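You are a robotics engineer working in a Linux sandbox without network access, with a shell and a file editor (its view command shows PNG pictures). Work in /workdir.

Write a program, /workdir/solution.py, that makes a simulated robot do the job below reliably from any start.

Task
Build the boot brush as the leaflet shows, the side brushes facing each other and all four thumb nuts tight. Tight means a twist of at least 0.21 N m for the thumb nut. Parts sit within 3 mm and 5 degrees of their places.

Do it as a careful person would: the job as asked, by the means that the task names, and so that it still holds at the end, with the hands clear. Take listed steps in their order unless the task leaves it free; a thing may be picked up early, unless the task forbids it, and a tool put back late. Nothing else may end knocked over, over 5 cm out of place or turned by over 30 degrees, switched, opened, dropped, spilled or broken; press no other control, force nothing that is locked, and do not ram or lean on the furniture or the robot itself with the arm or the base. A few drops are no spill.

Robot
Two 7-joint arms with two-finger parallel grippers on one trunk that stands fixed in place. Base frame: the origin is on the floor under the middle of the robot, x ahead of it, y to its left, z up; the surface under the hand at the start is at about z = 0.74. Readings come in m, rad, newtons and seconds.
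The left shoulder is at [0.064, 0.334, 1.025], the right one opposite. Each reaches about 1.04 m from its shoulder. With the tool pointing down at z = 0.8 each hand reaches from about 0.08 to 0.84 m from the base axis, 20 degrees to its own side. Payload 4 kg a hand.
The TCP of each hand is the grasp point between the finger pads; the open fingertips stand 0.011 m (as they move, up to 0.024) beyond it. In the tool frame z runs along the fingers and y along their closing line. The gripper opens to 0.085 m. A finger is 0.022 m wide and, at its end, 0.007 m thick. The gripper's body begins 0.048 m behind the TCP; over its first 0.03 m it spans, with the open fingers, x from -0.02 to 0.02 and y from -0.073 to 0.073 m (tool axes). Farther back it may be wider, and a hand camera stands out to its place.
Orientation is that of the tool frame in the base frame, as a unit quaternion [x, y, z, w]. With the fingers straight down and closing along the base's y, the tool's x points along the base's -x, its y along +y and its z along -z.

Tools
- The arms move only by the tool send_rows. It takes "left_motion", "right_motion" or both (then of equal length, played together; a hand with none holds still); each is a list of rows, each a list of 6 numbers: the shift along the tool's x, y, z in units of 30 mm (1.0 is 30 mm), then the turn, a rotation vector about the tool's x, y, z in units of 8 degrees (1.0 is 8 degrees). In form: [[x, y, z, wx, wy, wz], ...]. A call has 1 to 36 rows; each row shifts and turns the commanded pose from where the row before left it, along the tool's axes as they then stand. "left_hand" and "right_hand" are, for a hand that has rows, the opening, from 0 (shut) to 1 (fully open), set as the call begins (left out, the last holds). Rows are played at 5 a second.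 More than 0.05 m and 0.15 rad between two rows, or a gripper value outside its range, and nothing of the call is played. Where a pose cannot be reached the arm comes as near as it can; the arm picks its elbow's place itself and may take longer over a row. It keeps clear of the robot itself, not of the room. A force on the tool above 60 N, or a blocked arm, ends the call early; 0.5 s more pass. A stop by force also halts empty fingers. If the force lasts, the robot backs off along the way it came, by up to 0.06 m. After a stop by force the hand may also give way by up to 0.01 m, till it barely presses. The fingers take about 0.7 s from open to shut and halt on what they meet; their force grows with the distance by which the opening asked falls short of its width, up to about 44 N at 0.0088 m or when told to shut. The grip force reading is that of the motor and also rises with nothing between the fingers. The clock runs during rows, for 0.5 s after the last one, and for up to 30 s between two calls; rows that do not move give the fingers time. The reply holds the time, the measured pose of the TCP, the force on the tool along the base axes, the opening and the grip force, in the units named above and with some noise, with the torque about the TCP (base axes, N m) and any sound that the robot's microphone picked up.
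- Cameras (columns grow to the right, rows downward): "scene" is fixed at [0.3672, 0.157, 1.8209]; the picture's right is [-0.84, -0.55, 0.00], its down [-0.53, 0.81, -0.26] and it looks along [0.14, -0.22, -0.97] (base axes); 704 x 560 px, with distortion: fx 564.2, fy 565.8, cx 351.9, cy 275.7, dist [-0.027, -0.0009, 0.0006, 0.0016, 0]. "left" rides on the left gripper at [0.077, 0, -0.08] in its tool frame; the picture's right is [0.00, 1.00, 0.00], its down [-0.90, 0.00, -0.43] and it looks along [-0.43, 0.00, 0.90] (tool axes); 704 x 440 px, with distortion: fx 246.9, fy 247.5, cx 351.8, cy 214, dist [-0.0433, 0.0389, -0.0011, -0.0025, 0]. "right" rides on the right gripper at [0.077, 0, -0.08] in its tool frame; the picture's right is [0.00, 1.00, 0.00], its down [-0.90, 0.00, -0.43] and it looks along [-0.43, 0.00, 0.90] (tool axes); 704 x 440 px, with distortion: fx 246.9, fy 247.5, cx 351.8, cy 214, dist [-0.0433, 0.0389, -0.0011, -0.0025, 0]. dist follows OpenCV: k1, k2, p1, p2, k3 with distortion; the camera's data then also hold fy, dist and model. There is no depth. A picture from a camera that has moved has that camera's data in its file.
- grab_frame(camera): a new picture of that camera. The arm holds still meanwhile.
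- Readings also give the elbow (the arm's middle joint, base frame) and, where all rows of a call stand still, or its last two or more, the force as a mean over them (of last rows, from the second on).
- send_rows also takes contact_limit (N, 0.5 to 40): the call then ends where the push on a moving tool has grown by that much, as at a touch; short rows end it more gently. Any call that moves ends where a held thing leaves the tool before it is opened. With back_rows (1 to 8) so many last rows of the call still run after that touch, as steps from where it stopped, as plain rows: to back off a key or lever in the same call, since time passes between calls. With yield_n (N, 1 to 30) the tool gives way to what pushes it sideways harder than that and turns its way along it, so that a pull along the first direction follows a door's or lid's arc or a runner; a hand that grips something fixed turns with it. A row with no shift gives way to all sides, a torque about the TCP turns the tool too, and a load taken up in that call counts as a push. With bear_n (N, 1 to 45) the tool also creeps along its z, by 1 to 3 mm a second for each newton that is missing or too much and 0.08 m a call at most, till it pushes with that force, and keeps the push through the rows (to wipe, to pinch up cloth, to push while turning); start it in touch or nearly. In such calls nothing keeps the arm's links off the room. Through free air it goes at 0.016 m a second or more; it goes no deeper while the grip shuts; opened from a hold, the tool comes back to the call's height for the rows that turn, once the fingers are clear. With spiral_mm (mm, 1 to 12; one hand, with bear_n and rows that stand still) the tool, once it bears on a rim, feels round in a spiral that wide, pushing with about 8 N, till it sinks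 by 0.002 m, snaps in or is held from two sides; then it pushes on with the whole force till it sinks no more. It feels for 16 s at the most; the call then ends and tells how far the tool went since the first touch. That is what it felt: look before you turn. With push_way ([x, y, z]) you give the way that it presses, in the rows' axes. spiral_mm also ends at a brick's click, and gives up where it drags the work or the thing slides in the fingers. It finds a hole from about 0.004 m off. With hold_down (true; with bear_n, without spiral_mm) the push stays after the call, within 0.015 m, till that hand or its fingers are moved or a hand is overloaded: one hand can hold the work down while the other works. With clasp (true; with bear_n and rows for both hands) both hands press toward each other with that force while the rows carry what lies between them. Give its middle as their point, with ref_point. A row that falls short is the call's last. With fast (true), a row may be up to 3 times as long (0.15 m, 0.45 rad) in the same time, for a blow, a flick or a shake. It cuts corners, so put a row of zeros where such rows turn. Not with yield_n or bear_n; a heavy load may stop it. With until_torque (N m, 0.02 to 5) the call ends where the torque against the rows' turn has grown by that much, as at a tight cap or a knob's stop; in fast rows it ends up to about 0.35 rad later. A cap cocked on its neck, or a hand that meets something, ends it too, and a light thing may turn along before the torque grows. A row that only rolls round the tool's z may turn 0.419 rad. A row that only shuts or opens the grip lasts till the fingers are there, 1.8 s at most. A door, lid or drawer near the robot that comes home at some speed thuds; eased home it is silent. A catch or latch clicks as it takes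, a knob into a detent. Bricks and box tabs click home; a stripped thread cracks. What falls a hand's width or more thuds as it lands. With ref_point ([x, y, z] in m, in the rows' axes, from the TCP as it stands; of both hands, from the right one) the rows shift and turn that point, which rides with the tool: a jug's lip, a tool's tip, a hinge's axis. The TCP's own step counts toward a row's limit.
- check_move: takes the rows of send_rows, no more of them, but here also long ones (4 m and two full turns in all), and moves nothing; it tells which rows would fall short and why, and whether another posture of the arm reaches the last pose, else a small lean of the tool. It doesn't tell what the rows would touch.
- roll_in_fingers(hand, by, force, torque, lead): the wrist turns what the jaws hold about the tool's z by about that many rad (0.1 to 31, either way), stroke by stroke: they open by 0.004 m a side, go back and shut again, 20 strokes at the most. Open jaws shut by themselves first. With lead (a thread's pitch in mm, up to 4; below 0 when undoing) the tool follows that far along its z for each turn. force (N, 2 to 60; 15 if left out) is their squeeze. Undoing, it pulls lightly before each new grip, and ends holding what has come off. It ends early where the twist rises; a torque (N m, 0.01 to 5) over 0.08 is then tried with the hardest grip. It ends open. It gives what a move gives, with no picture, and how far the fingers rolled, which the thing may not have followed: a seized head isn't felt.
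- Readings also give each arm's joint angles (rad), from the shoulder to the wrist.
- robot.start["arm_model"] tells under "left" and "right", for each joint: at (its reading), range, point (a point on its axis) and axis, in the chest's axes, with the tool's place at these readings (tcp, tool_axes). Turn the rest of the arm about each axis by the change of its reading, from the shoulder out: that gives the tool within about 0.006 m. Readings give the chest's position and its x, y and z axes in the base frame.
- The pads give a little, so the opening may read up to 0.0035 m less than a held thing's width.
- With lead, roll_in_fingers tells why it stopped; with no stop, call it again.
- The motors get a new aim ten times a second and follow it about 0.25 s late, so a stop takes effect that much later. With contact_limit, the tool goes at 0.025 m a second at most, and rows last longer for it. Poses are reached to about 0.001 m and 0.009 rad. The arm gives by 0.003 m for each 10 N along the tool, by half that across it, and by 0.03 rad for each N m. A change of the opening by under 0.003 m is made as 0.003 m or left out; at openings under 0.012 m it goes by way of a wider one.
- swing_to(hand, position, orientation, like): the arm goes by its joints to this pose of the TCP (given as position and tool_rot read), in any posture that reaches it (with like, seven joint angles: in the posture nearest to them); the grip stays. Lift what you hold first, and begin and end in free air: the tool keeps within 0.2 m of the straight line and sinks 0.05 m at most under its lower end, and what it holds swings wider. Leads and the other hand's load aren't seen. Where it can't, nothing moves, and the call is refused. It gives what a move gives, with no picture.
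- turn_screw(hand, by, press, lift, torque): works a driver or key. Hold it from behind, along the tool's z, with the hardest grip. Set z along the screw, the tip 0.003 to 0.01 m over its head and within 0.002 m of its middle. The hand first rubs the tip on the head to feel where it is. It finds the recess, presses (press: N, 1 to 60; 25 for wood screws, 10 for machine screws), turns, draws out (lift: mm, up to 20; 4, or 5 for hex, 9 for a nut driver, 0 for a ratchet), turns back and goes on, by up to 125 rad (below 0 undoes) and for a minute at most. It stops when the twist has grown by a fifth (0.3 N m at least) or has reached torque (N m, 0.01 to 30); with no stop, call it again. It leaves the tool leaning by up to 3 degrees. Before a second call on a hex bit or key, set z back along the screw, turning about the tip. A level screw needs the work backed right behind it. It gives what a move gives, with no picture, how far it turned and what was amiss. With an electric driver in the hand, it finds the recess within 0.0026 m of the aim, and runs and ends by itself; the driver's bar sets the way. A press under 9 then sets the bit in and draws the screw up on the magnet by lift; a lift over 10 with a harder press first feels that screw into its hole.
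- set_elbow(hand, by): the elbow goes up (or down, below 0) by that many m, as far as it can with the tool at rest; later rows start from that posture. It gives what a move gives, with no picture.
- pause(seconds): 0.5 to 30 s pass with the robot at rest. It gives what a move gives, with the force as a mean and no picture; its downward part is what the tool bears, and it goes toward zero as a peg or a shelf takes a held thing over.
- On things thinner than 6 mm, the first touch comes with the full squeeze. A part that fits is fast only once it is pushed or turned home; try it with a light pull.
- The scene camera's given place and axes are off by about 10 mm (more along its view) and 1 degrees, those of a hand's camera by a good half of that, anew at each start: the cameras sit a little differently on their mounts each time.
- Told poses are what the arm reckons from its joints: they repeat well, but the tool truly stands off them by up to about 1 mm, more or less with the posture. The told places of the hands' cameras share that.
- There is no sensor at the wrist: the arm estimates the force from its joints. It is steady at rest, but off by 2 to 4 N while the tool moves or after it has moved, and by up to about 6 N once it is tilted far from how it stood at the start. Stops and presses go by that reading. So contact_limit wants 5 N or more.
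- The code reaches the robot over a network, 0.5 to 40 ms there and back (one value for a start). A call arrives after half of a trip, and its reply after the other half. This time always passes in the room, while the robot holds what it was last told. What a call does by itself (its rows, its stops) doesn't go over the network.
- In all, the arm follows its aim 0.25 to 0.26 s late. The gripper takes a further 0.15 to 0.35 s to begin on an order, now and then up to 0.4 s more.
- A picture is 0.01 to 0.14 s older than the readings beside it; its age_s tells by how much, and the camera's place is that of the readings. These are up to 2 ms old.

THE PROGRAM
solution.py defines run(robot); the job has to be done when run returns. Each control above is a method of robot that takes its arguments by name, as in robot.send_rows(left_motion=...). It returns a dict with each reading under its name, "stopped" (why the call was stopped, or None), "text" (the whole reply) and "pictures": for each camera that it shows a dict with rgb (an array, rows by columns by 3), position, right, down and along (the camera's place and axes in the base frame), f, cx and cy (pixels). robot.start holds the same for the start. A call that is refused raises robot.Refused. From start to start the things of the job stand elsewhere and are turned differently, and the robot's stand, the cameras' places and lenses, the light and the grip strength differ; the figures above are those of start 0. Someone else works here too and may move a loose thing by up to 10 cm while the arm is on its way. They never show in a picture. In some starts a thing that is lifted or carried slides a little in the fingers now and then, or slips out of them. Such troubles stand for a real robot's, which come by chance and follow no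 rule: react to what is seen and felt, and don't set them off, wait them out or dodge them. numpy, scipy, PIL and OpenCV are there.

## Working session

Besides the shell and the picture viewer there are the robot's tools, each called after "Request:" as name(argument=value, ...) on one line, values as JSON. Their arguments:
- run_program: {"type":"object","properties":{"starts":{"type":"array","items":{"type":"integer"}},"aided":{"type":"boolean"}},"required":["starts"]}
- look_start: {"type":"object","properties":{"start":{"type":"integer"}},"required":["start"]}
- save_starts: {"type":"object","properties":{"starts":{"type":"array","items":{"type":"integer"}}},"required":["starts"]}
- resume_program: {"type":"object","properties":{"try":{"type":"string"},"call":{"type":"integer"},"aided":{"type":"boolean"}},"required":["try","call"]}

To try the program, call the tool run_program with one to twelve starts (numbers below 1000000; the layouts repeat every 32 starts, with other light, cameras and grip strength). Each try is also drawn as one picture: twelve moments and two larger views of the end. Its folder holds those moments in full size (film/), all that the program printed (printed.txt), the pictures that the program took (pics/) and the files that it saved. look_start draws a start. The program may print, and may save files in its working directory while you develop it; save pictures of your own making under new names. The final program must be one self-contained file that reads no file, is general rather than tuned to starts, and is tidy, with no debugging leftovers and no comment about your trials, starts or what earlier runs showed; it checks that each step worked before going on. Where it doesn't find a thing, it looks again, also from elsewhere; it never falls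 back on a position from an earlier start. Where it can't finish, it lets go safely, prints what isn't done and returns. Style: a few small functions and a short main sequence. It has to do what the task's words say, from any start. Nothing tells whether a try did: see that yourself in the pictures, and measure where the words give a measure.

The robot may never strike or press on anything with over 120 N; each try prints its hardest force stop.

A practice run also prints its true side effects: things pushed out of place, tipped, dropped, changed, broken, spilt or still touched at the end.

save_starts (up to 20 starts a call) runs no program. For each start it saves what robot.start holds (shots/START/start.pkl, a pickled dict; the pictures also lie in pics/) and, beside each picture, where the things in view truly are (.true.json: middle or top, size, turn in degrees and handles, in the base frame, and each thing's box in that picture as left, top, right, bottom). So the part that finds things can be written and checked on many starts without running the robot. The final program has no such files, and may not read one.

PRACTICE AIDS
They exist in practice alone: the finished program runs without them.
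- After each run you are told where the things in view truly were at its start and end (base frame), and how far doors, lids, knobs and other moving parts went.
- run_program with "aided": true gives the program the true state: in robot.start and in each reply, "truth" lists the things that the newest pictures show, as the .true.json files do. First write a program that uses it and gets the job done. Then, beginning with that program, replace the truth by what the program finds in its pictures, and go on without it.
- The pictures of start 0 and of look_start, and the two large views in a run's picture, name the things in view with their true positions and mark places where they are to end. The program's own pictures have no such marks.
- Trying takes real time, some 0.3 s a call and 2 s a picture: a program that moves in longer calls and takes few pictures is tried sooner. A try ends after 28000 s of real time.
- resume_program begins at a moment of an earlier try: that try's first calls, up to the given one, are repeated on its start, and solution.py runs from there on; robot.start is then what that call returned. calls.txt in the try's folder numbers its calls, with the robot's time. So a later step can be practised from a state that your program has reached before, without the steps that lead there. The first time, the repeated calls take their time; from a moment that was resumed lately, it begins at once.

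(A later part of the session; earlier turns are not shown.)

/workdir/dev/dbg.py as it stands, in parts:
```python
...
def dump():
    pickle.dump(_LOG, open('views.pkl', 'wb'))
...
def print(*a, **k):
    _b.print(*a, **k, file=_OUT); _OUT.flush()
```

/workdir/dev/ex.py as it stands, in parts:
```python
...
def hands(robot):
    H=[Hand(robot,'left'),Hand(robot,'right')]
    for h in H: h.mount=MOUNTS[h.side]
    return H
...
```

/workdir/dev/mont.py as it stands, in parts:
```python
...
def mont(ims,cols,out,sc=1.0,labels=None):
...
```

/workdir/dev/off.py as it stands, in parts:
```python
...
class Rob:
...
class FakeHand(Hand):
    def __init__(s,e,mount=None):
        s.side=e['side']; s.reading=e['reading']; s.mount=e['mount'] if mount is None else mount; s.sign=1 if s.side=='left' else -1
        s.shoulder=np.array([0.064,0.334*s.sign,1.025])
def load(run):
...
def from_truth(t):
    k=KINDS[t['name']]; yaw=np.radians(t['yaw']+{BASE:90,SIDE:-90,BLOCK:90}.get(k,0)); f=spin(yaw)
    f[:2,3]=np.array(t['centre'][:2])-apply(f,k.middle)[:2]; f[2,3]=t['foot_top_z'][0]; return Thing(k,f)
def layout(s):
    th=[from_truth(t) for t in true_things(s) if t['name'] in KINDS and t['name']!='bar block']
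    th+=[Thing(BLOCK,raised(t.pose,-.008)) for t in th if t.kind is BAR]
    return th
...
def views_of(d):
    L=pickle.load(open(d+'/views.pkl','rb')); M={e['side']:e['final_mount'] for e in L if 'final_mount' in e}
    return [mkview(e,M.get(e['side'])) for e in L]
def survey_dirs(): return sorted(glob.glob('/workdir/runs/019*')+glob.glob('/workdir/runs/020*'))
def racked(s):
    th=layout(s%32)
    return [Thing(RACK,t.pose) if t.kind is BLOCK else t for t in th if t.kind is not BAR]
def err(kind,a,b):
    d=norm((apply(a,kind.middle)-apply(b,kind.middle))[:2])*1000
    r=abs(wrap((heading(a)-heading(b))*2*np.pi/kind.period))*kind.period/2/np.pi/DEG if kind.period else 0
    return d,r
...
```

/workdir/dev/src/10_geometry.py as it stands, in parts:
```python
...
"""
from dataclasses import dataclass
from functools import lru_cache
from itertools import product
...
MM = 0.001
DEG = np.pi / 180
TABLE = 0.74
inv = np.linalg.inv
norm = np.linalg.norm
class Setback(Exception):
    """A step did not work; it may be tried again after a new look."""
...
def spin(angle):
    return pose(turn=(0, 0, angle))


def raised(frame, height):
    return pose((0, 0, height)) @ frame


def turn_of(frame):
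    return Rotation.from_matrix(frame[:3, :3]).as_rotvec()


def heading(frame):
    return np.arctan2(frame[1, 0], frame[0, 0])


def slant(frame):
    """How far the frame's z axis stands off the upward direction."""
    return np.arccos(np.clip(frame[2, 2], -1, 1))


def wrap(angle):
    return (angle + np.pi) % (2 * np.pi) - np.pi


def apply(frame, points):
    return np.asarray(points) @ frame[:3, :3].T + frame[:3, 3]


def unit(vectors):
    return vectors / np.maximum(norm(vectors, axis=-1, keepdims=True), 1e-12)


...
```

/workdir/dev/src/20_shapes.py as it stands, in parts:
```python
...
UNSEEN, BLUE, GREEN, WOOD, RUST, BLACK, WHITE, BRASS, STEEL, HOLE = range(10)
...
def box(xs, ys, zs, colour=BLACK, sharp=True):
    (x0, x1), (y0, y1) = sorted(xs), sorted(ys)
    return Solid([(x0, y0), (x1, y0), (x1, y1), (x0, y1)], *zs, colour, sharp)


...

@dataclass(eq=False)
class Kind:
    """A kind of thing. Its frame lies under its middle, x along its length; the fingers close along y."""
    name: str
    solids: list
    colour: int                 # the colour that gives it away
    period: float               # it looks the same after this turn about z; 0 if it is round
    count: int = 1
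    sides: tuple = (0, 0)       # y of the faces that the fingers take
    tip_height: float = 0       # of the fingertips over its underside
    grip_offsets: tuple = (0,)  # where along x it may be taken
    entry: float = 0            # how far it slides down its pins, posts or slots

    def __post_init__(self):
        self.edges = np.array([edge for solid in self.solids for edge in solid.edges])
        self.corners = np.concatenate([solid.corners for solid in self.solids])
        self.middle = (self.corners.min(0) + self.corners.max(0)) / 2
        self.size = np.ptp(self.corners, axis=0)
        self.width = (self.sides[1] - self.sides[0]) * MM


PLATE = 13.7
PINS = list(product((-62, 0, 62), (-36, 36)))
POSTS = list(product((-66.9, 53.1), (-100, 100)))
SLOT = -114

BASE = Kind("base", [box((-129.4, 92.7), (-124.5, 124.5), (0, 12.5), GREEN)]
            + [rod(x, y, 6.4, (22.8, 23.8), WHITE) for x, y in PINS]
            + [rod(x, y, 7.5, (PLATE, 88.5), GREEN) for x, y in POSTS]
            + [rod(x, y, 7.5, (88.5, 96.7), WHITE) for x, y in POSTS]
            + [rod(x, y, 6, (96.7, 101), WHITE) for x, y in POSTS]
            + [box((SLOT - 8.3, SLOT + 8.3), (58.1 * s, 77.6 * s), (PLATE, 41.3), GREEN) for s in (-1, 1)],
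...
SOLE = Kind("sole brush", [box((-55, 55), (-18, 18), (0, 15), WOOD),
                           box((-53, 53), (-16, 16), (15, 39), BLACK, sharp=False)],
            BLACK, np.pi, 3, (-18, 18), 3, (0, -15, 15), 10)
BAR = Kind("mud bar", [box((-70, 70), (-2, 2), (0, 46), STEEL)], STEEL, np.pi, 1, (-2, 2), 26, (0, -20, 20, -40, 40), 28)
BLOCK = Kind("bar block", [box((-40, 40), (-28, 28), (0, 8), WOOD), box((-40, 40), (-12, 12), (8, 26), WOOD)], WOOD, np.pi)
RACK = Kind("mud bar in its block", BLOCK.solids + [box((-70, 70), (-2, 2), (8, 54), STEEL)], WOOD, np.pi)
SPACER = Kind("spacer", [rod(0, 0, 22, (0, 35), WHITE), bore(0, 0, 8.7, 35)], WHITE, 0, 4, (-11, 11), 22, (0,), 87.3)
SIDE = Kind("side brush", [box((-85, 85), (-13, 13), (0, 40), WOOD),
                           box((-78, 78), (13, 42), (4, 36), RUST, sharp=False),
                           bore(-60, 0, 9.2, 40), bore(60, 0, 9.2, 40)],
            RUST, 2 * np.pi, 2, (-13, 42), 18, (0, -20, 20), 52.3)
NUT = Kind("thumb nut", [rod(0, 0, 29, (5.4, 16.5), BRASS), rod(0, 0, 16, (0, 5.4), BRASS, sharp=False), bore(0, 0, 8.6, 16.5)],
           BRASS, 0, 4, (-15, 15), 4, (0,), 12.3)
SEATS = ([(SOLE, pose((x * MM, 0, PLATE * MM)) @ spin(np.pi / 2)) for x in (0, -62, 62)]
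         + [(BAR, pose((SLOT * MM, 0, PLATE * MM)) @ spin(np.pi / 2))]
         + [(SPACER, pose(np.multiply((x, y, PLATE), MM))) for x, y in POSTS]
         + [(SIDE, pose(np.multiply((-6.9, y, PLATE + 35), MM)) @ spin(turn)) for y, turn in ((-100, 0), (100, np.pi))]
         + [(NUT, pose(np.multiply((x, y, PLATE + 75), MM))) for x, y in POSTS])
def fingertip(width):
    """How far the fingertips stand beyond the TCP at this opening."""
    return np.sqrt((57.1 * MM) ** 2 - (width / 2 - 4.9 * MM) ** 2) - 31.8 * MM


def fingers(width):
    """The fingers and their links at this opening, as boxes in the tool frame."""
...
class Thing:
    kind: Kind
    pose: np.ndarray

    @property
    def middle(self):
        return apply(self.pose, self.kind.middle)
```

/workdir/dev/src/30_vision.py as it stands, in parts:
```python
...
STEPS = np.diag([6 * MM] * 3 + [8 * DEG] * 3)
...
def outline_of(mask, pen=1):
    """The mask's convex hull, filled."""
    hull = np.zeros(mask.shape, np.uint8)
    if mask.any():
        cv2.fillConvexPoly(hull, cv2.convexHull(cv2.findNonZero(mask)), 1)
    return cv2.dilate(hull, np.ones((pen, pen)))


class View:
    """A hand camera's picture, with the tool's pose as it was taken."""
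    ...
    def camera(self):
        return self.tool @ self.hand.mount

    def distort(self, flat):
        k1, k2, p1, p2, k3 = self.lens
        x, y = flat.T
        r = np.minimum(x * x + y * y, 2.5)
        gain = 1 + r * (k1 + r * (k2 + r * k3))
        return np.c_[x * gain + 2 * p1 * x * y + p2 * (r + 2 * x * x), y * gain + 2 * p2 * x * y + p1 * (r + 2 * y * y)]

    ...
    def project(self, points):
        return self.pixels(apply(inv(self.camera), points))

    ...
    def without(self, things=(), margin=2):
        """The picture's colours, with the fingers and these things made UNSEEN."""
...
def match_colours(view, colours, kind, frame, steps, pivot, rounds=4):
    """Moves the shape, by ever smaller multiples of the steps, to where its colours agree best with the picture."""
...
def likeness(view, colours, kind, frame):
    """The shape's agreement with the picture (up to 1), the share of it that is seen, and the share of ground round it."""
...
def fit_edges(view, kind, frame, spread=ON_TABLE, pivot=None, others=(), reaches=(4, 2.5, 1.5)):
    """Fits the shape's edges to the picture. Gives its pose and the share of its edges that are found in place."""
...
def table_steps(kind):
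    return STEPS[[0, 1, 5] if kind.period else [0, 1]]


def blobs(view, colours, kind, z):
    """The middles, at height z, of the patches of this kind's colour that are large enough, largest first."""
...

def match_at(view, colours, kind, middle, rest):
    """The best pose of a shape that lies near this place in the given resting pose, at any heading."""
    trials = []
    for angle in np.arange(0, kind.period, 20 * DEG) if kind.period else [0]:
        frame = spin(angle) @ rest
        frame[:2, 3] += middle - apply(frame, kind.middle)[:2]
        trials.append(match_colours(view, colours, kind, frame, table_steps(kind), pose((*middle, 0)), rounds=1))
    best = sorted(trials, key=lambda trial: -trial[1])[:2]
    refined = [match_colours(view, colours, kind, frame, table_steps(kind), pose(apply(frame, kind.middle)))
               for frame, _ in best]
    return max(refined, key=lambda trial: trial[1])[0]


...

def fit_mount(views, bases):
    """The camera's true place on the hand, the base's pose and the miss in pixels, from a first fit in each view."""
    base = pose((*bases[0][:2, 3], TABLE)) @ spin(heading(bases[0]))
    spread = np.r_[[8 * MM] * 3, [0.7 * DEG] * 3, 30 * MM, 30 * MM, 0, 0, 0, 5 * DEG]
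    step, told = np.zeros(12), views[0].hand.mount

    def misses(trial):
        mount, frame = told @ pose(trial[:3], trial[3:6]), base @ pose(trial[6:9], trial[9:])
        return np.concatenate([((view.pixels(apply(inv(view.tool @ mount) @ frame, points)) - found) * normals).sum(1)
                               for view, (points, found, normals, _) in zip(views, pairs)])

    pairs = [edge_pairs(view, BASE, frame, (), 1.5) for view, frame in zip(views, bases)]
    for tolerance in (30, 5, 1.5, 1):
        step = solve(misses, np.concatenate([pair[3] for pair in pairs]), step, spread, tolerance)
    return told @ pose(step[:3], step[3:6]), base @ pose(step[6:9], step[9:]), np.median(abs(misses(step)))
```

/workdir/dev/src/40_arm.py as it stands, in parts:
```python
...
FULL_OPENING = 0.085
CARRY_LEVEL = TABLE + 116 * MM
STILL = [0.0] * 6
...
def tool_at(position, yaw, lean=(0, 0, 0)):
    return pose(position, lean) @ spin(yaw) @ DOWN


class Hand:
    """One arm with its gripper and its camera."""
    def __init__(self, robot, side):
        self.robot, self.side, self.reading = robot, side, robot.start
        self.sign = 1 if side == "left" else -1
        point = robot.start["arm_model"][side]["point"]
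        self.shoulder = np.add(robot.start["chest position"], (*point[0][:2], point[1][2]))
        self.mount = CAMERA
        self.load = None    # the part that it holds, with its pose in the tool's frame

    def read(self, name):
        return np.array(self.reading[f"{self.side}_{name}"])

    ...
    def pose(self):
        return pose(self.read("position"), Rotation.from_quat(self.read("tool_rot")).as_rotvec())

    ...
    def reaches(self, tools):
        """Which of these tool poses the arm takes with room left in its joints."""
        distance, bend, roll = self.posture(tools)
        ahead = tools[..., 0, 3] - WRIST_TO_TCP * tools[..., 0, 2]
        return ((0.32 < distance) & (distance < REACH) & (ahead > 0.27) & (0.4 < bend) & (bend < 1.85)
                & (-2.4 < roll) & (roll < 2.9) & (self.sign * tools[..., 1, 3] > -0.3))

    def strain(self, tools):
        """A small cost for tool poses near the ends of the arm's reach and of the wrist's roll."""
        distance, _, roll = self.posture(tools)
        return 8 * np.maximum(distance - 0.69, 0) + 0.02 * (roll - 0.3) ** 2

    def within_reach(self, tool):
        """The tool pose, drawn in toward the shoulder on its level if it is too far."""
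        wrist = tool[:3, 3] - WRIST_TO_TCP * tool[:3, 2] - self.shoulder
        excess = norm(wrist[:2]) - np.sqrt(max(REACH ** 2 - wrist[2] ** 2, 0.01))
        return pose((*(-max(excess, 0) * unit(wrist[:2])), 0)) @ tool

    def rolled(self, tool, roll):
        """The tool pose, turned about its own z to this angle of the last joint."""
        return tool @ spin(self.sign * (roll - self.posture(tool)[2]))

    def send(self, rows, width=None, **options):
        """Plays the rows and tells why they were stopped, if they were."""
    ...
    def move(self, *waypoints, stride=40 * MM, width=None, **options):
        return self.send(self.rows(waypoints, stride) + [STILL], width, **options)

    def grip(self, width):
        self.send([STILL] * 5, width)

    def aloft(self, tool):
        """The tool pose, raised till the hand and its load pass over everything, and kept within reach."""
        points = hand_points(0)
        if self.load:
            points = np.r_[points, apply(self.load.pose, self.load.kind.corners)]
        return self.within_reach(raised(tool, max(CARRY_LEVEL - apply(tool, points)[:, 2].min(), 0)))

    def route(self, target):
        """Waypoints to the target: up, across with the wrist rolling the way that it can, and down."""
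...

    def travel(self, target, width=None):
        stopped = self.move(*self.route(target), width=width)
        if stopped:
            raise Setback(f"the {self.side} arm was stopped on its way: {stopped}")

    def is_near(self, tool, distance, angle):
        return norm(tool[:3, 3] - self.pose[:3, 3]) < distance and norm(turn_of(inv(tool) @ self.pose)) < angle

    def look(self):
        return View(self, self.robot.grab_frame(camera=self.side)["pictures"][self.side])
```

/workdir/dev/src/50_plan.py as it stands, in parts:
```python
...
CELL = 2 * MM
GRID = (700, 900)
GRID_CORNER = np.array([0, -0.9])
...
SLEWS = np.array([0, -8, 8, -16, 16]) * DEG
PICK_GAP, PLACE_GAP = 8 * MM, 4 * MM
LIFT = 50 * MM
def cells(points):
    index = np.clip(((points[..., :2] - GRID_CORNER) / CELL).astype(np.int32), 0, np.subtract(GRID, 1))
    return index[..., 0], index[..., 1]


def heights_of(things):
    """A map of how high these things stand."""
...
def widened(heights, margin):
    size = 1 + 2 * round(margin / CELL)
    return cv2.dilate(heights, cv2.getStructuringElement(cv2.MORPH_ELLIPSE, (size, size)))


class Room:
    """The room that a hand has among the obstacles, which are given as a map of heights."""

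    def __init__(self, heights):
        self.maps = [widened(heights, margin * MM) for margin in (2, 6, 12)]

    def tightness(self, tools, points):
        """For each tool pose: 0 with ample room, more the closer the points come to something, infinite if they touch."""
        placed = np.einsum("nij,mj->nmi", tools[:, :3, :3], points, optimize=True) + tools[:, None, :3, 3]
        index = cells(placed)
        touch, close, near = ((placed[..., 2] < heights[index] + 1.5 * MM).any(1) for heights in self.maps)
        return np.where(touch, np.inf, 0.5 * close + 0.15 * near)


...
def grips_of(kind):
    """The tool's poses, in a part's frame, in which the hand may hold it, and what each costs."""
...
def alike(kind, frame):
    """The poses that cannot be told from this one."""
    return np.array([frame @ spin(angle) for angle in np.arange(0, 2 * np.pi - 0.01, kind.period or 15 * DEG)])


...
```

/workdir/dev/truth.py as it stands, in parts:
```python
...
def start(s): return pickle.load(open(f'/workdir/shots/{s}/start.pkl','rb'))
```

```bash
cd /workdir/dev; python3 - <<'EOF'
s=open('src/20_shapes.py').read()
s=s.replace('''    entry: float = 0            # how far it slides down its pins, posts or slots
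''','''    entry: float = 0            # how far it slides down its pins, posts or slots
    rolls: tuple = (0,)         # the turns about x, in degrees, at which it rests on the table
''')
s=s.replace('''        self.width = (self.sides[1] - self.sides[0]) * MM
''','''        self.width = (self.sides[1] - self.sides[0]) * MM

    def resting(self, middle, angle, roll):
        """The pose in which it rests on the table, with its middle at this place and with this heading."""
        frame = spin(angle) @ pose(turn=(roll * DEG, 0, 0))
        frame[:3, 3] = *(middle[:2] - apply(frame, self.middle)[:2]), TABLE - apply(frame, self.corners)[:, 2].min()
        return frame
''')
a=s.index('BAR = Kind('); b=s.index('SPACER = Kind(')
s=s[:a]+'''BAR = Kind("mud bar", [box((-70, 70), (-2, 2), (8, 54), STEEL)], STEEL, np.pi, 1, (-2, 2), 34, (0, -20, 20, -40, 40), 28)
BLOCK = Kind("bar block", [box((-40, 40), (-28, 28), (0, 8), WOOD), box((-40, 40), (-12, 12), (8, 26), WOOD)], WOOD, np.pi)
RACK = replace(BAR, solids=BLOCK.solids + BAR.solids, colour=WOOD)      # the mud bar as it stands in its block
'''+s[b:]
s=s.replace("box((-78, 78), (13, 42), (4, 36), RUST","box((-78, 78), (13, 42), (3, 37), RUST").replace("(0, -20, 20), 52.3)","(0, -20, 20), 52.3, (0, -6))")
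s=s.replace("pose((SLOT * MM, 0, PLATE * MM))","pose((SLOT * MM, 0, (PLATE - 8) * MM))")
open('src/20_shapes.py','w').write(s)
s=open('src/10_geometry.py').read()
s=s.replace("from dataclasses import dataclass\n","from dataclasses import dataclass, replace\n")
s=s.replace('''def wrap(angle):''','''def levelled(frame, z):
    return pose((*frame[:2, 3], z)) @ spin(heading(frame))


def is_near(frame, other, distance, angle):
    return norm(frame[:3, 3] - other[:3, 3]) < distance and norm(turn_of(inv(frame) @ other)) < angle


def wrap(angle):''')
open('src/10_geometry.py','w').write(s)

s=open('src/30_vision.py').read()
a=s.index('def match_at('); 
s=s[:a]+'''def match_any(view, colours, kind, frames):
    """The best match of the shape's colours, starting from each of these poses on the table."""
    def matched(frame, rounds):
        return match_colours(view, colours, kind, frame, table_steps(kind), pose(apply(frame, kind.middle)), rounds)

    best = sorted((matched(frame, 1) for frame in frames), key=lambda trial: -trial[1])[:2]
    return max((matched(frame, 4) for frame, _ in best), key=lambda trial: trial[1])[0]


def all_headings(kind):
    return np.arange(0, kind.period or 0.1, 20 * DEG)


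@dataclass
class Sighting:
    pose: np.ndarray
    edges: float    # the share of its edges that are found in place
    colour: float
    seen: float
    ground: float

    @property
    def sure(self):
        return self.edges > 0.6 and self.colour > 0.3 and self.seen > 0.5 and self.ground > 0.65


def sight(view, kind, middle, headings, others):
    """The best fit of a thing that rests on the table near this place."""
    colours, sightings = view.without(others), []
    for roll in kind.rolls:
        frame = match_any(view, colours, kind, [kind.resting(middle, angle, roll) for angle in headings])
        frame, edges = fit_edges(view, kind, frame, others=others)
        sightings.append(Sighting(frame, edges, *likeness(view, colours, kind, frame)))
    return max(sightings, key=lambda sighting: sighting.edges + sighting.colour)


def carried(frame, things):
    """The things, whose poses are given in this frame, in the robot's frame."""
    return [Thing(thing.kind, frame @ thing.pose) for thing in things]


def find_base(view, fitted=()):
    """The base plate's pose in one picture, or None. Its pins and posts tell which way round it lies."""
    colours = view.without(margin=12)
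    loose = np.array([10 * MM, 10 * MM, 6 * MM, 0.7 * DEG, 0.7 * DEG, 5 * DEG])
    for middle in blobs(view, colours, BASE, TABLE + PLATE * MM)[:1]:
        rough = match_any(view, colours, BASE, [BASE.resting(middle, angle, 0) for angle in all_headings(BASE)])
        pivot = pose(apply(rough, BASE.middle))
        fits = []
        for angle, steps in product(np.arange(4) * np.pi / 2, (STEPS[[0, 1, 5]], STEPS[[0, 1, 2, 5]])):
            frame = match_colours(view, colours, BASE, pivot @ spin(angle) @ inv(pivot) @ rough, steps, pivot)[0]
            fits.append(fit_edges(view, BASE, frame, loose, others=carried(frame, fitted), reaches=(6, 4, 2.5, 1.5)))
        frame, edges = max(fits, key=lambda fit: fit[1])
        if edges > 0.65:
            return frame
    return None


'''+s[s.index('def fit_mount('):]
s=s.replace("base = pose((*bases[0][:2, 3], TABLE)) @ spin(heading(bases[0]))","base = levelled(bases[0], TABLE)")
open('src/30_vision.py','w').write(s)

s=open('src/40_arm.py').read()
s=s.replace('''        self.load = None    # the part that it holds, with its pose in the tool's frame
''','''        self.load = None                                # the part that it holds, with its pose in the tool's frame
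        self.skyline = np.full(GRID, CARRY_LEVEL)       # the heights at which it passes over everything
''')
s=s.replace('''        return self.within_reach(raised(tool, max(CARRY_LEVEL - apply(tool, points)[:, 2].min(), 0)))
''','''        points = apply(tool, points)
        return self.within_reach(raised(tool, max((self.skyline[cells(points)] - points[:, 2]).max(), 0)))
''')
a=s.index('    def travel(')
s=s[:a]+'''    def travel(self, target, width=None):
        """Goes to the target through free air."""
        for _ in range(2):
            beside = is_near(raised(self.pose, target[2, 3] - self.pose[2, 3]), target, 8 * MM, 5 * DEG)
            stopped = self.move(*([target] if beside else self.route(target)), width=width)
            if stopped:
                raise Setback(f"the {self.side} arm was stopped on its way: {stopped}")
            if is_near(self.pose, target, 4 * MM, 2 * DEG):
                return
        raise Setback(f"the {self.side} arm fell short of its goal")

    def rise(self):
        self.move(self.aloft(raised(self.pose, 20 * MM)))

    def park(self):
        berth = self.rolled(tool_at((0.42, self.sign * 0.47, 1.05), 0), 0.3)
        if not is_near(self.pose, berth, 30 * MM, np.pi):
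            self.travel(berth)

    def holds(self, kind):
        return abs(self.width - kind.width) < 2 * MM

    def look(self):
        return View(self, self.robot.grab_frame(camera=self.side)["pictures"][self.side])


'''
open('src/40_arm.py','w').write(s)

s=open('src/50_plan.py').read()
a=s.index('@dataclass\nclass Plan')
s=s[:a]+'''@dataclass
class Plan:
    hand: Hand
    part: Thing
    grip: np.ndarray    # the tool in the part's frame
    pick: np.ndarray    # the tool as it takes the part
    goal: np.ndarray    # the part as it is put down
    seating: bool       # whether that is on its seat or on the table
    cost: float


def plan_transfer(hand, part, goal, room, seating):
    """The best way for this hand to take the part and put it at the goal; its cost is infinite if there is none."""
    kind = part.kind
    slews = SLEWS if kind.period else SLEWS[:1]
    starts = np.concatenate([alike(kind, part.pose @ spin(slew)) for slew in slews])
    extra = np.repeat(6 * abs(slews), len(starts) // len(slews))
    starts, taking = holds(hand, kind, starts, extra, room, PICK_GAP, LIFT)
    goals, placing = holds(hand, kind, alike(kind, goal), 0, room, PLACE_GAP, (kind.entry + 10) * MM if seating else LIFT)
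    grips, costs = grips_of(kind)
    costs = costs + taking + placing + np.where((seating and kind is NUT) & (grips[:, 2, 2] > -0.999), np.inf, 0)
    best = costs.argmin()
    return Plan(hand, part, grips[best], starts[best] @ grips[best], goals[best], seating, costs[best])


def cheapest(plans):
    return min((plan for plan in plans if plan.cost < np.inf), key=lambda plan: plan.cost, default=None)


'''
open('src/50_plan.py','w').write(s)
EOF
cat > src/60_bench.py <<'EOF'
# ---------------------------------------------------------------- the bench

LOOKOUTS = [(0.5, 0.3, 0), (0.7, 0.3, 25), (0.45, 0.05, 0), (0.62, 0.05, 25), (0.42, 0.55, 0), (0.65, 0.55, 25)]
TALL = TABLE + 0.28


class Bench:
    """The two hands, and what is known of the things on the table."""

    def __init__(self, robot):
        self.hands = [Hand(robot, "left"), Hand(robot, "right")]
        self.base = None
        self.fitted = []                        # the parts on the base, with their poses in its frame
        self.loose = []
        self.bare = np.zeros(GRID, np.uint8)    # where the table has been seen
        self.foreign = np.zeros(GRID, bool)     # where something stands that is no part of the job

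    def things(self, but=None):
        return [self.base] + carried(self.base.pose, self.fitted) + [thing for thing in self.loose if thing is not but]

    def heights(self, but=None):
        return np.where(self.foreign, np.float32(TALL), heights_of(self.things(but)))

    def parts(self, kind):
        return [thing for thing in self.loose if thing.kind.name == kind.name]

    def missing(self):
        """The kinds of which not all are accounted for, the most striking first."""
        known = [thing.kind.name for thing in self.fitted + self.loose + [hand.load for hand in self.hands] if thing]
        holder = BLOCK if any(hand.load and hand.load.kind is BAR for hand in self.hands) or len(self.fitted) > 3 else RACK
        return [kind for kind in (SIDE, SOLE, holder, NUT, SPACER) if known.count(kind.name) < kind.count]

    def call(self, hand):
        """Makes room for this hand."""
        self.hands[hand is self.hands[0]].park()

    def views_from(self, lookouts):
        for hand in self.hands:
            self.call(hand)
            for x, y, lean in lookouts:
                hand.travel(tool_at((x, hand.sign * y, 1.03), np.pi, (0, -lean * DEG, 0)), FULL_OPENING)
                yield hand.look()

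    def survey(self):
        """Finds the base, calibrates both cameras on it and then finds everything else."""
        views = []
        for lookouts in (LOOKOUTS[:2], LOOKOUTS[2:4], LOOKOUTS[4:]):
            views += self.views_from(lookouts)
            if any(map(self.place_base, views)):
                break
        else:
            raise Setback("the base is nowhere to be seen")
        for hand in self.hands[::-1]:
            views += self.calibrate(hand)
        for kind, view in product(self.missing(), views):
            self.discover(view, kind)
        self.map_table(views)

    def place_base(self, view):
        frame = find_base(view, self.fitted)
        if frame is not None:
            self.base = Thing(BASE, levelled(frame, TABLE))
        return frame is not None

    def calibrate(self, hand):
        """Finds where the camera truly sits on the hand, from pictures of the base with the wrist rolled round."""
        self.call(hand)
        above = hand.within_reach(tool_at((*self.base.middle[:2], TABLE + 0.17), 0))
        aside = hand.within_reach(pose((-0.03, hand.sign * 0.12, 0.03)) @ above)
        views = []
        for tool, roll in [(aside, 2.5), (above, 2.5), (above, 1), (above, -0.5), (above, -2), (aside, -2)]:
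            hand.travel(hand.rolled(tool, roll))
            views.append(hand.look())
        found = [(view, frame) for view, frame in zip(views, map(find_base, views)) if frame is not None]
        mount, frame, miss = fit_mount(*zip(*found)) if len(found) > 3 else (None, None, np.inf)
        if miss > 0.5:
            raise Setback(f"the {hand.side} camera could not be calibrated")
        hand.mount, self.base.pose = mount, frame
        return views

    def map_table(self, views):
        """Marks the bare table. What hides it from all sides and is no part of the job counts as tall."""
        places = np.indices(GRID).reshape(2, -1).T * CELL + GRID_CORNER
        for view in views:
            columns, rows = view.project(np.c_[places, np.full(len(places), TABLE)]).T.reshape(2, *GRID).astype(np.float32)
            self.bare |= cv2.remap(view.without(), columns, rows, cv2.INTER_NEAREST) == BLUE
        self.bare = opened(self.bare, 10 * MM)
        known = widened(heights_of(self.things()), 15 * MM) > TABLE + MM
        self.foreign = opened((outline_of(self.bare) > self.bare) & ~known, 20 * MM) > 0
        for hand in self.hands:
            hand.skyline = widened(np.where(self.foreign, TALL, CARRY_LEVEL), 40 * MM)

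    def discover(self, view, kind):
        """Adds the things of this kind that the picture shows and that are not known yet."""
        for _ in range(kind.count):
            others = self.things() + view.load
            middles = blobs(view, view.without(others), kind, TABLE + kind.middle[2]) if kind in self.missing() else []
            sightings = (sight(view, kind, middle, all_headings(kind), others) for middle in middles
                         if norm(middle - view.camera[:2, 3]) < 0.4)
            found = next((sighting for sighting in sightings if sighting.sure), None)
            if not found:
                return
            self.loose.append(Thing(kind, found.pose))

    def observe(self, view):
        """Brings the loose things up to date with a picture. Gives those that it shows for sure."""
        unsure = []
        for thing in list(self.loose):
            others = self.things(but=thing) + view.load
            colour, seen, _ = likeness(view, view.without(others), thing.kind, thing.pose)
            if seen < 0.5 or norm(thing.middle[:2] - view.camera[:2, 3]) > 0.3:
                unsure.append(thing)
                continue
            sighting = sight(view, thing.kind, thing.middle, [heading(thing.pose)], others)
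            if sighting.sure:
                thing.pose = sighting.pose
            elif colour < 0.3:
                self.loose.remove(thing)
            else:
                unsure.append(thing)
        for kind in self.missing():
            self.discover(view, kind)
        return [thing for thing in self.loose if thing not in unsure]

    def search(self):
        """Looks from one place after another till everything is accounted for."""
        for lookouts in (LOOKOUTS[:2], LOOKOUTS[2:4], LOOKOUTS[4:]):
            views = self.views_from(lookouts)
            while self.missing() and (view := next(views, None)):
                self.observe(view)

    def free_places(self, part):
        """Poses on the table where the part has room all round, those near both shoulders first."""
        free = (outline_of(self.bare) > 0) & (self.heights(but=part) < TABLE + MM)
        room = cv2.distanceTransform(free.astype(np.uint8), cv2.DIST_L2, 5) * CELL - norm(part.kind.size[:2]) / 2
        places = np.array(list(product(np.arange(0.36, 0.8, 0.02), np.arange(-0.6, 0.61, 0.02))))
        room = room[cells(places)]
        costs = norm(places - (0.4, 0), axis=1) - 4 * np.minimum(room, 40 * MM)
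        return [places[k] for k in np.argsort(costs) if room[k] > 10 * MM]


EOF
cat > src/70_job.py <<'EOF'
# ---------------------------------------------------------------- the job

IN_HAND = np.array([3 * MM, 0.5 * MM, 2 * MM, 0.3 * DEG, 2 * DEG, 0.5 * DEG])
BASE_ROUGH = np.array([2.5 * MM, 2.5 * MM, 1 * MM, 0.1 * DEG, 0.1 * DEG, 0.7 * DEG])
BASE_FINE = np.array([1 * MM, 1 * MM, 0.7 * MM, 0.1 * DEG, 0.1 * DEG, 0.3 * DEG])
TWIST = 0.3
PITCH = 1.25


def seats_in_reach(hands, base):
    """Whether a hand that points straight down gets to every seat that needs it so."""
    for kind, seat in SEATS:
        grips, costs = grips_of(kind)
        tools = alike(kind, pose((4 * MM, 0, 0)) @ base @ seat)[None] @ grips[costs == 0][:, None]
        if kind in (SOLE, BAR, NUT) and not any((hand.reaches(tools) & hand.reaches(raised(tools, (kind.entry + 10) * MM))).any()
                                                for hand in hands):
            return False
    return True


def shift_for_base(bench):
    """The least shift over free table that brings all seats within reach."""
    taken = widened(heights_of(bench.loose), 10 * MM) > TABLE + MM
    plate = apply(bench.base.pose, BASE.solids[0].corners)
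    for shift in sorted(product(np.arange(-0.12, 0.001, 0.005), np.arange(-0.1, 0.101, 0.005), [0]), key=norm):
        swept = np.zeros(GRID, np.uint8)
        swept[cells(np.r_[plate, plate + shift])] = 1
        if not (taken & (outline_of(swept) > 0)).any() and seats_in_reach(bench.hands, pose(shift) @ bench.base.pose):
            return np.array(shift)
    raise Setback("the base cannot be brought within reach")


def draw_base_near(bench):
    """Slides the base nearer, by two of its pins, if a seat is out of reach."""
    while not seats_in_reach(bench.hands, bench.base.pose):
        shift, before = shift_for_base(bench), bench.base.middle
        height = (PLATE + 2.5) * MM + fingertip(70 * MM)
        tools = np.array([bench.base.pose @ tool_at((x * MM, y * MM, height), yaw)
                          for x, y, yaw in product((-31, 31), (-36, 36), (np.pi / 2, -np.pi / 2))])
        costs = np.array([np.where(hand.reaches(tools), hand.strain(tools), np.inf) for hand in bench.hands])
        side, best = np.unravel_index(costs.argmin(), costs.shape)
        hand, tool = bench.hands[side], tools[best]
        bench.call(hand)
        hand.travel(hand.aloft(tool), FULL_OPENING)
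        if hand.move(tool, contact_limit=10):
            raise Setback("the fingers did not get down to the base's pins")
        hand.grip(0)
        hand.move(pose(shift + 10 * MM * unit(shift)) @ tool, stride=4 * MM)
        hand.move(pose(4 * MM * unit(-shift)) @ hand.pose)
        hand.grip(FULL_OPENING)
        hand.travel(hand.within_reach(raised(hand.pose, 0.16)))
        if not bench.place_base(hand.look()) or norm(bench.base.middle - before) < 2 * MM:
            raise Setback("the base did not come nearer")


def plan_by_table(bench, part, goal):
    """A plan that puts the part down at a place from where a hand can take it to the goal."""
    room = Room(bench.heights(but=part))
    plans = []
    for middle, angle in product(bench.free_places(part)[:60], all_headings(part.kind)[::2]):
        moved = Thing(part.kind, part.kind.resting(middle, angle, 0))
        first = cheapest(plan_transfer(hand, part, moved.pose, room, False) for hand in bench.hands)
        second = first and cheapest(plan_transfer(hand, moved, goal, room, True) for hand in bench.hands)
        if second:
            plans.append(replace(first, cost=first.cost + second.cost))
        if len(plans) > 5:
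            break
    return cheapest(plans)


def choose_plan(bench, kind, seat):
    """The best plan that takes a part of this kind to the seat, or else to a handier place on the table."""
    goal, parts = bench.base.pose @ seat, bench.parts(kind)
    rooms = [Room(bench.heights(but=part)) for part in parts]
    plan = cheapest(plan_transfer(hand, part, goal, room, True) for part, room in zip(parts, rooms) for hand in bench.hands)
    for part in parts if kind is not BAR else []:
        plan = plan or plan_by_table(bench, part, goal)
    if not plan:
        raise Setback(f"no {kind.name} is within reach" if parts else f"no {kind.name} is to be seen")
    return plan


def approach(bench, plan):
    """Brings the open hand over the part till two pictures agree on its place. Gives the plan for that place."""
    hand, part, last = plan.hand, plan.part, None
    bench.call(hand)
    hover = hand.aloft(plan.pick)
    for _ in range(5):
        hand.travel(hover, part.kind.width + 2 * PICK_GAP)
        if part not in bench.observe(hand.look()):
            raise Setback(f"the {part.kind.name} is not where it was")
        plan = plan_transfer(hand, part, plan.goal, Room(bench.heights(but=part)), plan.seating)
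        if plan.cost == np.inf:
            raise Setback(f"the {part.kind.name} cannot be taken as planned")
        if last is not None and is_near(last, part.pose, 2.5 * MM, 3 * DEG):
            return plan
        hover, last = raised(plan.pick, LIFT), part.pose
    raise Setback(f"the {part.kind.name} does not keep still")


def take(bench, plan):
    hand, kind = plan.hand, plan.part.kind
    hand.travel(raised(plan.pick, LIFT))
    if hand.move(plan.pick, contact_limit=10):
        raise Setback(f"the fingers met something on their way round the {kind.name}")
    hand.grip(0)
    if not hand.holds(kind):
        hand.grip(kind.width + 2 * PICK_GAP)
        raise Setback(f"the fingers missed the {kind.name}")
    bench.loose.remove(plan.part)
    if kind is RACK:
        bench.loose.append(Thing(BLOCK, plan.part.pose))
    hand.load = Thing(BAR if kind is RACK else kind, inv(plan.grip))


def check_load(view):
    """Finds how the part truly sits in the fingers."""
    load = view.hand.load
    frame, edges = fit_edges(view, load.kind, view.tool @ load.pose, IN_HAND, view.tool)
    load.pose = inv(view.tool) @ frame
    if edges < 0.4:
        raise Setback(f"the {load.kind.name} does not sit in the fingers as it should")


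def aim(bench, hand, seat, base, spread, reaches):
    """Fits the held part and the base to one picture. Gives the base's pose as this hand sees it from here."""
    view = hand.look()
    check_load(view)
    others = bench.things()[1:] + view.load
    base, edges = fit_edges(view, BASE, base, spread, pose((base @ seat)[:3, 3]), others, reaches)
    if edges < 0.4:
        raise Setback("the base is not where it was")
    return base


def press_home(hand, target):
    """Lowers the held part onto its pins, posts or slots. Gives how far it stays above its seat."""
    kind = hand.load.kind
    for gap in (5, 2.5):
        hand.move(raised(target, (kind.entry + gap) * MM))
    hand.move(raised(target, -10 * MM), stride=4 * MM, contact_limit=8 if kind is NUT else 22)
    return hand.pose[2, 3] - target[2, 3]


def insert(bench, plan):
    hand, base = plan.hand, bench.base.pose
    kind, seat = hand.load.kind, inv(base) @ plan.goal
    hand.travel(hand.aloft(raised(plan.goal @ plan.grip, (kind.entry + 30) * MM)))
    base = aim(bench, hand, seat, base, BASE_ROUGH, (5, 3, 1.5))
    bench.base.pose = levelled(base, TABLE)
    home = 9 * MM if kind is NUT else 3.5 * MM
    for _ in range(3):
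        hand.travel(raised(base @ seat @ inv(hand.load.pose), (kind.entry + 9) * MM))
        base = aim(bench, hand, seat, base, BASE_FINE, (2.5, 1.5))
        target = base @ seat @ inv(hand.load.pose)
        if press_home(hand, target) > home:
            hand.send([STILL] * 5, bear_n=12, spiral_mm=3, push_way=(-hand.pose[2, :3]).tolist())
            hand.move(raised(hand.pose, target[2, 3] - hand.pose[2, 3] - 10 * MM), stride=4 * MM, contact_limit=8 if kind is NUT else 22)
        if hand.pose[2, 3] - target[2, 3] < home:
            break
    else:
        raise Setback(f"the {kind.name} does not go home")
    if kind is NUT:
        tighten(hand, target)
    else:
        hand.grip(kind.width + 2 * PLACE_GAP)
    hand.load = None
    bench.fitted.append(Thing(kind, seat))
    hand.rise()


def tighten(hand, target):
    """Turns the nut down its post till it is tight."""
    for _ in range(4):
        hand.reading = hand.robot.roll_in_fingers(hand=hand.side, by=31, torque=TWIST, lead=PITCH)
        if hand.reading["stopped"]:
            break


def put_down(bench, hand, goal):
    """Stands the held part on the table."""
    kind = hand.load.kind
    hand.travel(hand.aloft(goal @ inv(hand.load.pose)))
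    check_load(hand.look())
    target = goal @ inv(hand.load.pose)
    hand.travel(raised(target, 15 * MM))
    hand.move(raised(target, -8 * MM), stride=3 * MM, contact_limit=7)
    hand.grip(kind.width + 2 * PLACE_GAP)
    hand.load = None
    bench.loose.append(Thing(kind, goal))
    hand.rise()


def recover(bench):
    """Frees the hands after a setback and looks for whatever is no longer accounted for."""
    for hand in bench.hands:
        if hand.load and hand.holds(hand.load.kind):
            raise Setback("still holding")
        hand.load = None
        if hand.pose[2, 3] < 1:
            hand.rise()
            hand.grip(FULL_OPENING)
            bench.observe(hand.look())
    bench.search()


def fit_part(bench, kind, seat):
    """Gets one part onto its seat, by way of the table where need be, and tries again after a setback."""
    for _ in range(8):
        try:
            plan = approach(bench, choose_plan(bench, kind, seat))
            take(bench, plan)
            if plan.seating:
                return insert(bench, plan)
            put_down(bench, plan.hand, plan.goal)
        except Setback as setback:
            print(f"Setback: {setback}.")
            recover(bench)
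    raise Setback(f"a {kind.name} could not be fitted")


def run(robot):
    bench = Bench(robot)
    try:
        bench.survey()
        bench.search()
        draw_base_near(bench)
        for kind, seat in SEATS:
            fit_part(bench, kind, seat)
        print("The boot brush is built.")
    except Setback as setback:
        print(f"Not done: {setback}.")
    for hand in bench.hands:
        hand.park()
EOF
python3 - <<'EOF'
s=open('/workdir/dev/src/50_plan.py').read()
s=s.replace('''class Room:''','''def opened(mask, margin):
    """The mask without what is narrower than twice the margin."""
    return widened(1 - widened(1 - mask.astype(np.uint8), margin), margin)


class Room:''')
open('/workdir/dev/src/50_plan.py','w').write(s)
s=open('/workdir/dev/src/30_vision.py').read()
s=s.replace('''    def distort(self, flat):''','''    @property
    def load(self):
        return carried(self.tool, [self.hand.load] if self.hand.load else [])

    def distort(self, flat):''')
open('/workdir/dev/src/30_vision.py','w').write(s)
s=open('/workdir/dev/off.py').read()
s=s.replace("s.shoulder=np.array([0.064,0.334*s.sign,1.025])","s.shoulder=np.array([0.064,0.334*s.sign,1.025]); s.load=None")
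s=s.replace("f[2,3]=t['foot_top_z'][0]; return Thing(k,f)","f[2,3]=t['foot_top_z'][0]-(.008 if k is BAR else 0); return Thing(k,k.resting(np.array(t['centre']),yaw,-6) if k is SIDE and t['tilt']==6 else f)").replace("Thing(BLOCK,raised(t.pose,-.008))","Thing(BLOCK,t.pose)")
open('/workdir/dev/off.py','w').write(s)
EOF
./build.sh; cat > t25.py <<'EOF'
from off import *
from multiprocessing import Pool
def bench_of(d):
    s=int(d.split('start')[1]); V=views_of(d); b=Bench(Rob(start(s%32))); b.base=Thing(BASE,V[10].e['base'])
    V=[V[k] for k in (1,2,4,5)]+V[6:]
    for kind,view in product(b.missing(),V): b.discover(view,kind)
    b.map_table(V); return s,b
def one(d):
    t0=time.time(); s,b=bench_of(d); th=racked(s); out=f'{s} {time.time()-t0:.0f}s missing {[k.name for k in b.missing()]} '
    for t in b.loose:
        o=min([o for o in th if o.kind is t.kind],key=lambda o:norm(o.middle-t.middle)); e=err(t.kind,t.pose,o.pose)
        out+=f' {t.kind.name[:2]}{e[0]:.0f}'+(f'/{e[1]:.0f}' if e[1]>1.5 else '')+('!tilt' if abs(slant(o.pose)-slant(t.pose))>.03 else '')
    im=np.dstack([b.foreign*255,(heights_of(b.things())>TABLE+.001)*255,b.bare*160]).astype(np.uint8)[::-1,::-1][50:560]
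    pickle.dump((b.base.pose,[(t.kind.name,t.pose) for t in b.loose],b.bare,b.foreign),open(f'/tmp/B{s}.pkl','wb'))
    return out,im,s
if __name__=='__main__':
    R=Pool(2).map(one,survey_dirs())
    for r in R: print(r[0])
    mont([r[1] for r in R],4,'/tmp/a.png',sc=.45,labels=[r[2] for r in R])
EOF
time OMP_NUM_THREADS=1 OPENBLAS_NUM_THREADS=1 python3 t25.py
```

```text
10 3s missing []  si1 si2 so5 so2 so1 mu1 th1 th0 th0 th1 sp1 sp2 sp1 sp1
17 5s missing []  si1 si2!tilt so1 so1 so0 mu1 th1 th0 th1 th1 sp0 sp0 sp1 sp1
2 4s missing []  si0 si1 so1 so3 so2 mu1 th1 th1 th1 th0 sp1 sp1 sp1 sp0
23 4s missing ['thumb nut']  si1 si2 so0 so2 so5 mu1 th1 th1 th2 sp1 sp0 sp1 sp1
31 3s missing []  si1 si1 so1 so1 so3 mu1 th1 th1 th1 th1 sp2 sp2 sp0 sp0
4 4s missing ['thumb nut']  si0 si0 so2 so2 so2 mu1 th0 th1 th2 sp1 sp0 sp0 sp1
101 4s missing []  si1 si3 so1 so1 so1/4 mu2 th1 th2 th1 th1 sp2 sp1 sp4 sp1
102 3s missing []  si1 si2 so1 so5 so3 mu2 th1 th1 th2 th2 sp1 sp1 sp1 sp1
103 4s missing []  si1 si1 so1 so0 so1 mu0 th0 th1 th0 th1 sp0 sp0 sp1 sp1
104 3s missing []  si1 si1 so4 so1 so1 mu1 th1 th0 th0 th1 sp0 sp1 sp1 sp1
107 3s missing []  si1 si0 so1 so2 so4/2 mu1 th0 th1 th1 th1 sp1 sp1 sp1 sp1
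109 3s missing []  si1 si1 so1 so1 so2 mu1 th1 th1 th1 th1 sp1 sp0 sp0 sp1
112 4s missing ['sole brush']  si1 si1!tilt so1 so0 mu0 th2 th1 th1 th1 sp1 sp0 sp1 sp1
120 4s missing []  si1 si1 so2 so1/2 so2 mu2 th2 th1 th1 th1 sp1 sp0 sp1 sp0
121 3s missing ['sole brush']  si1 si2!tilt so1 so4/2 mu1 th1 th1 th1 th1 sp3 sp0 sp1 sp1
123 4s missing []  si0 si1 so0 so2/3 so1 mu1 th2 th1 th2 th1 sp1 sp1 sp0 sp1
97 5s missing []  si0 si2!tilt so1 so1 so1 mu1 th2 th1 th2 th1 sp1 sp2 sp1 sp1
99 4s missing []  si1 si1 so4 so2/3 so3 mu1 th1 th1 th1 th1 sp1 sp1 sp0 sp1
real	0m35.156s
user	0m55.321s
sys	0m3.149s
```

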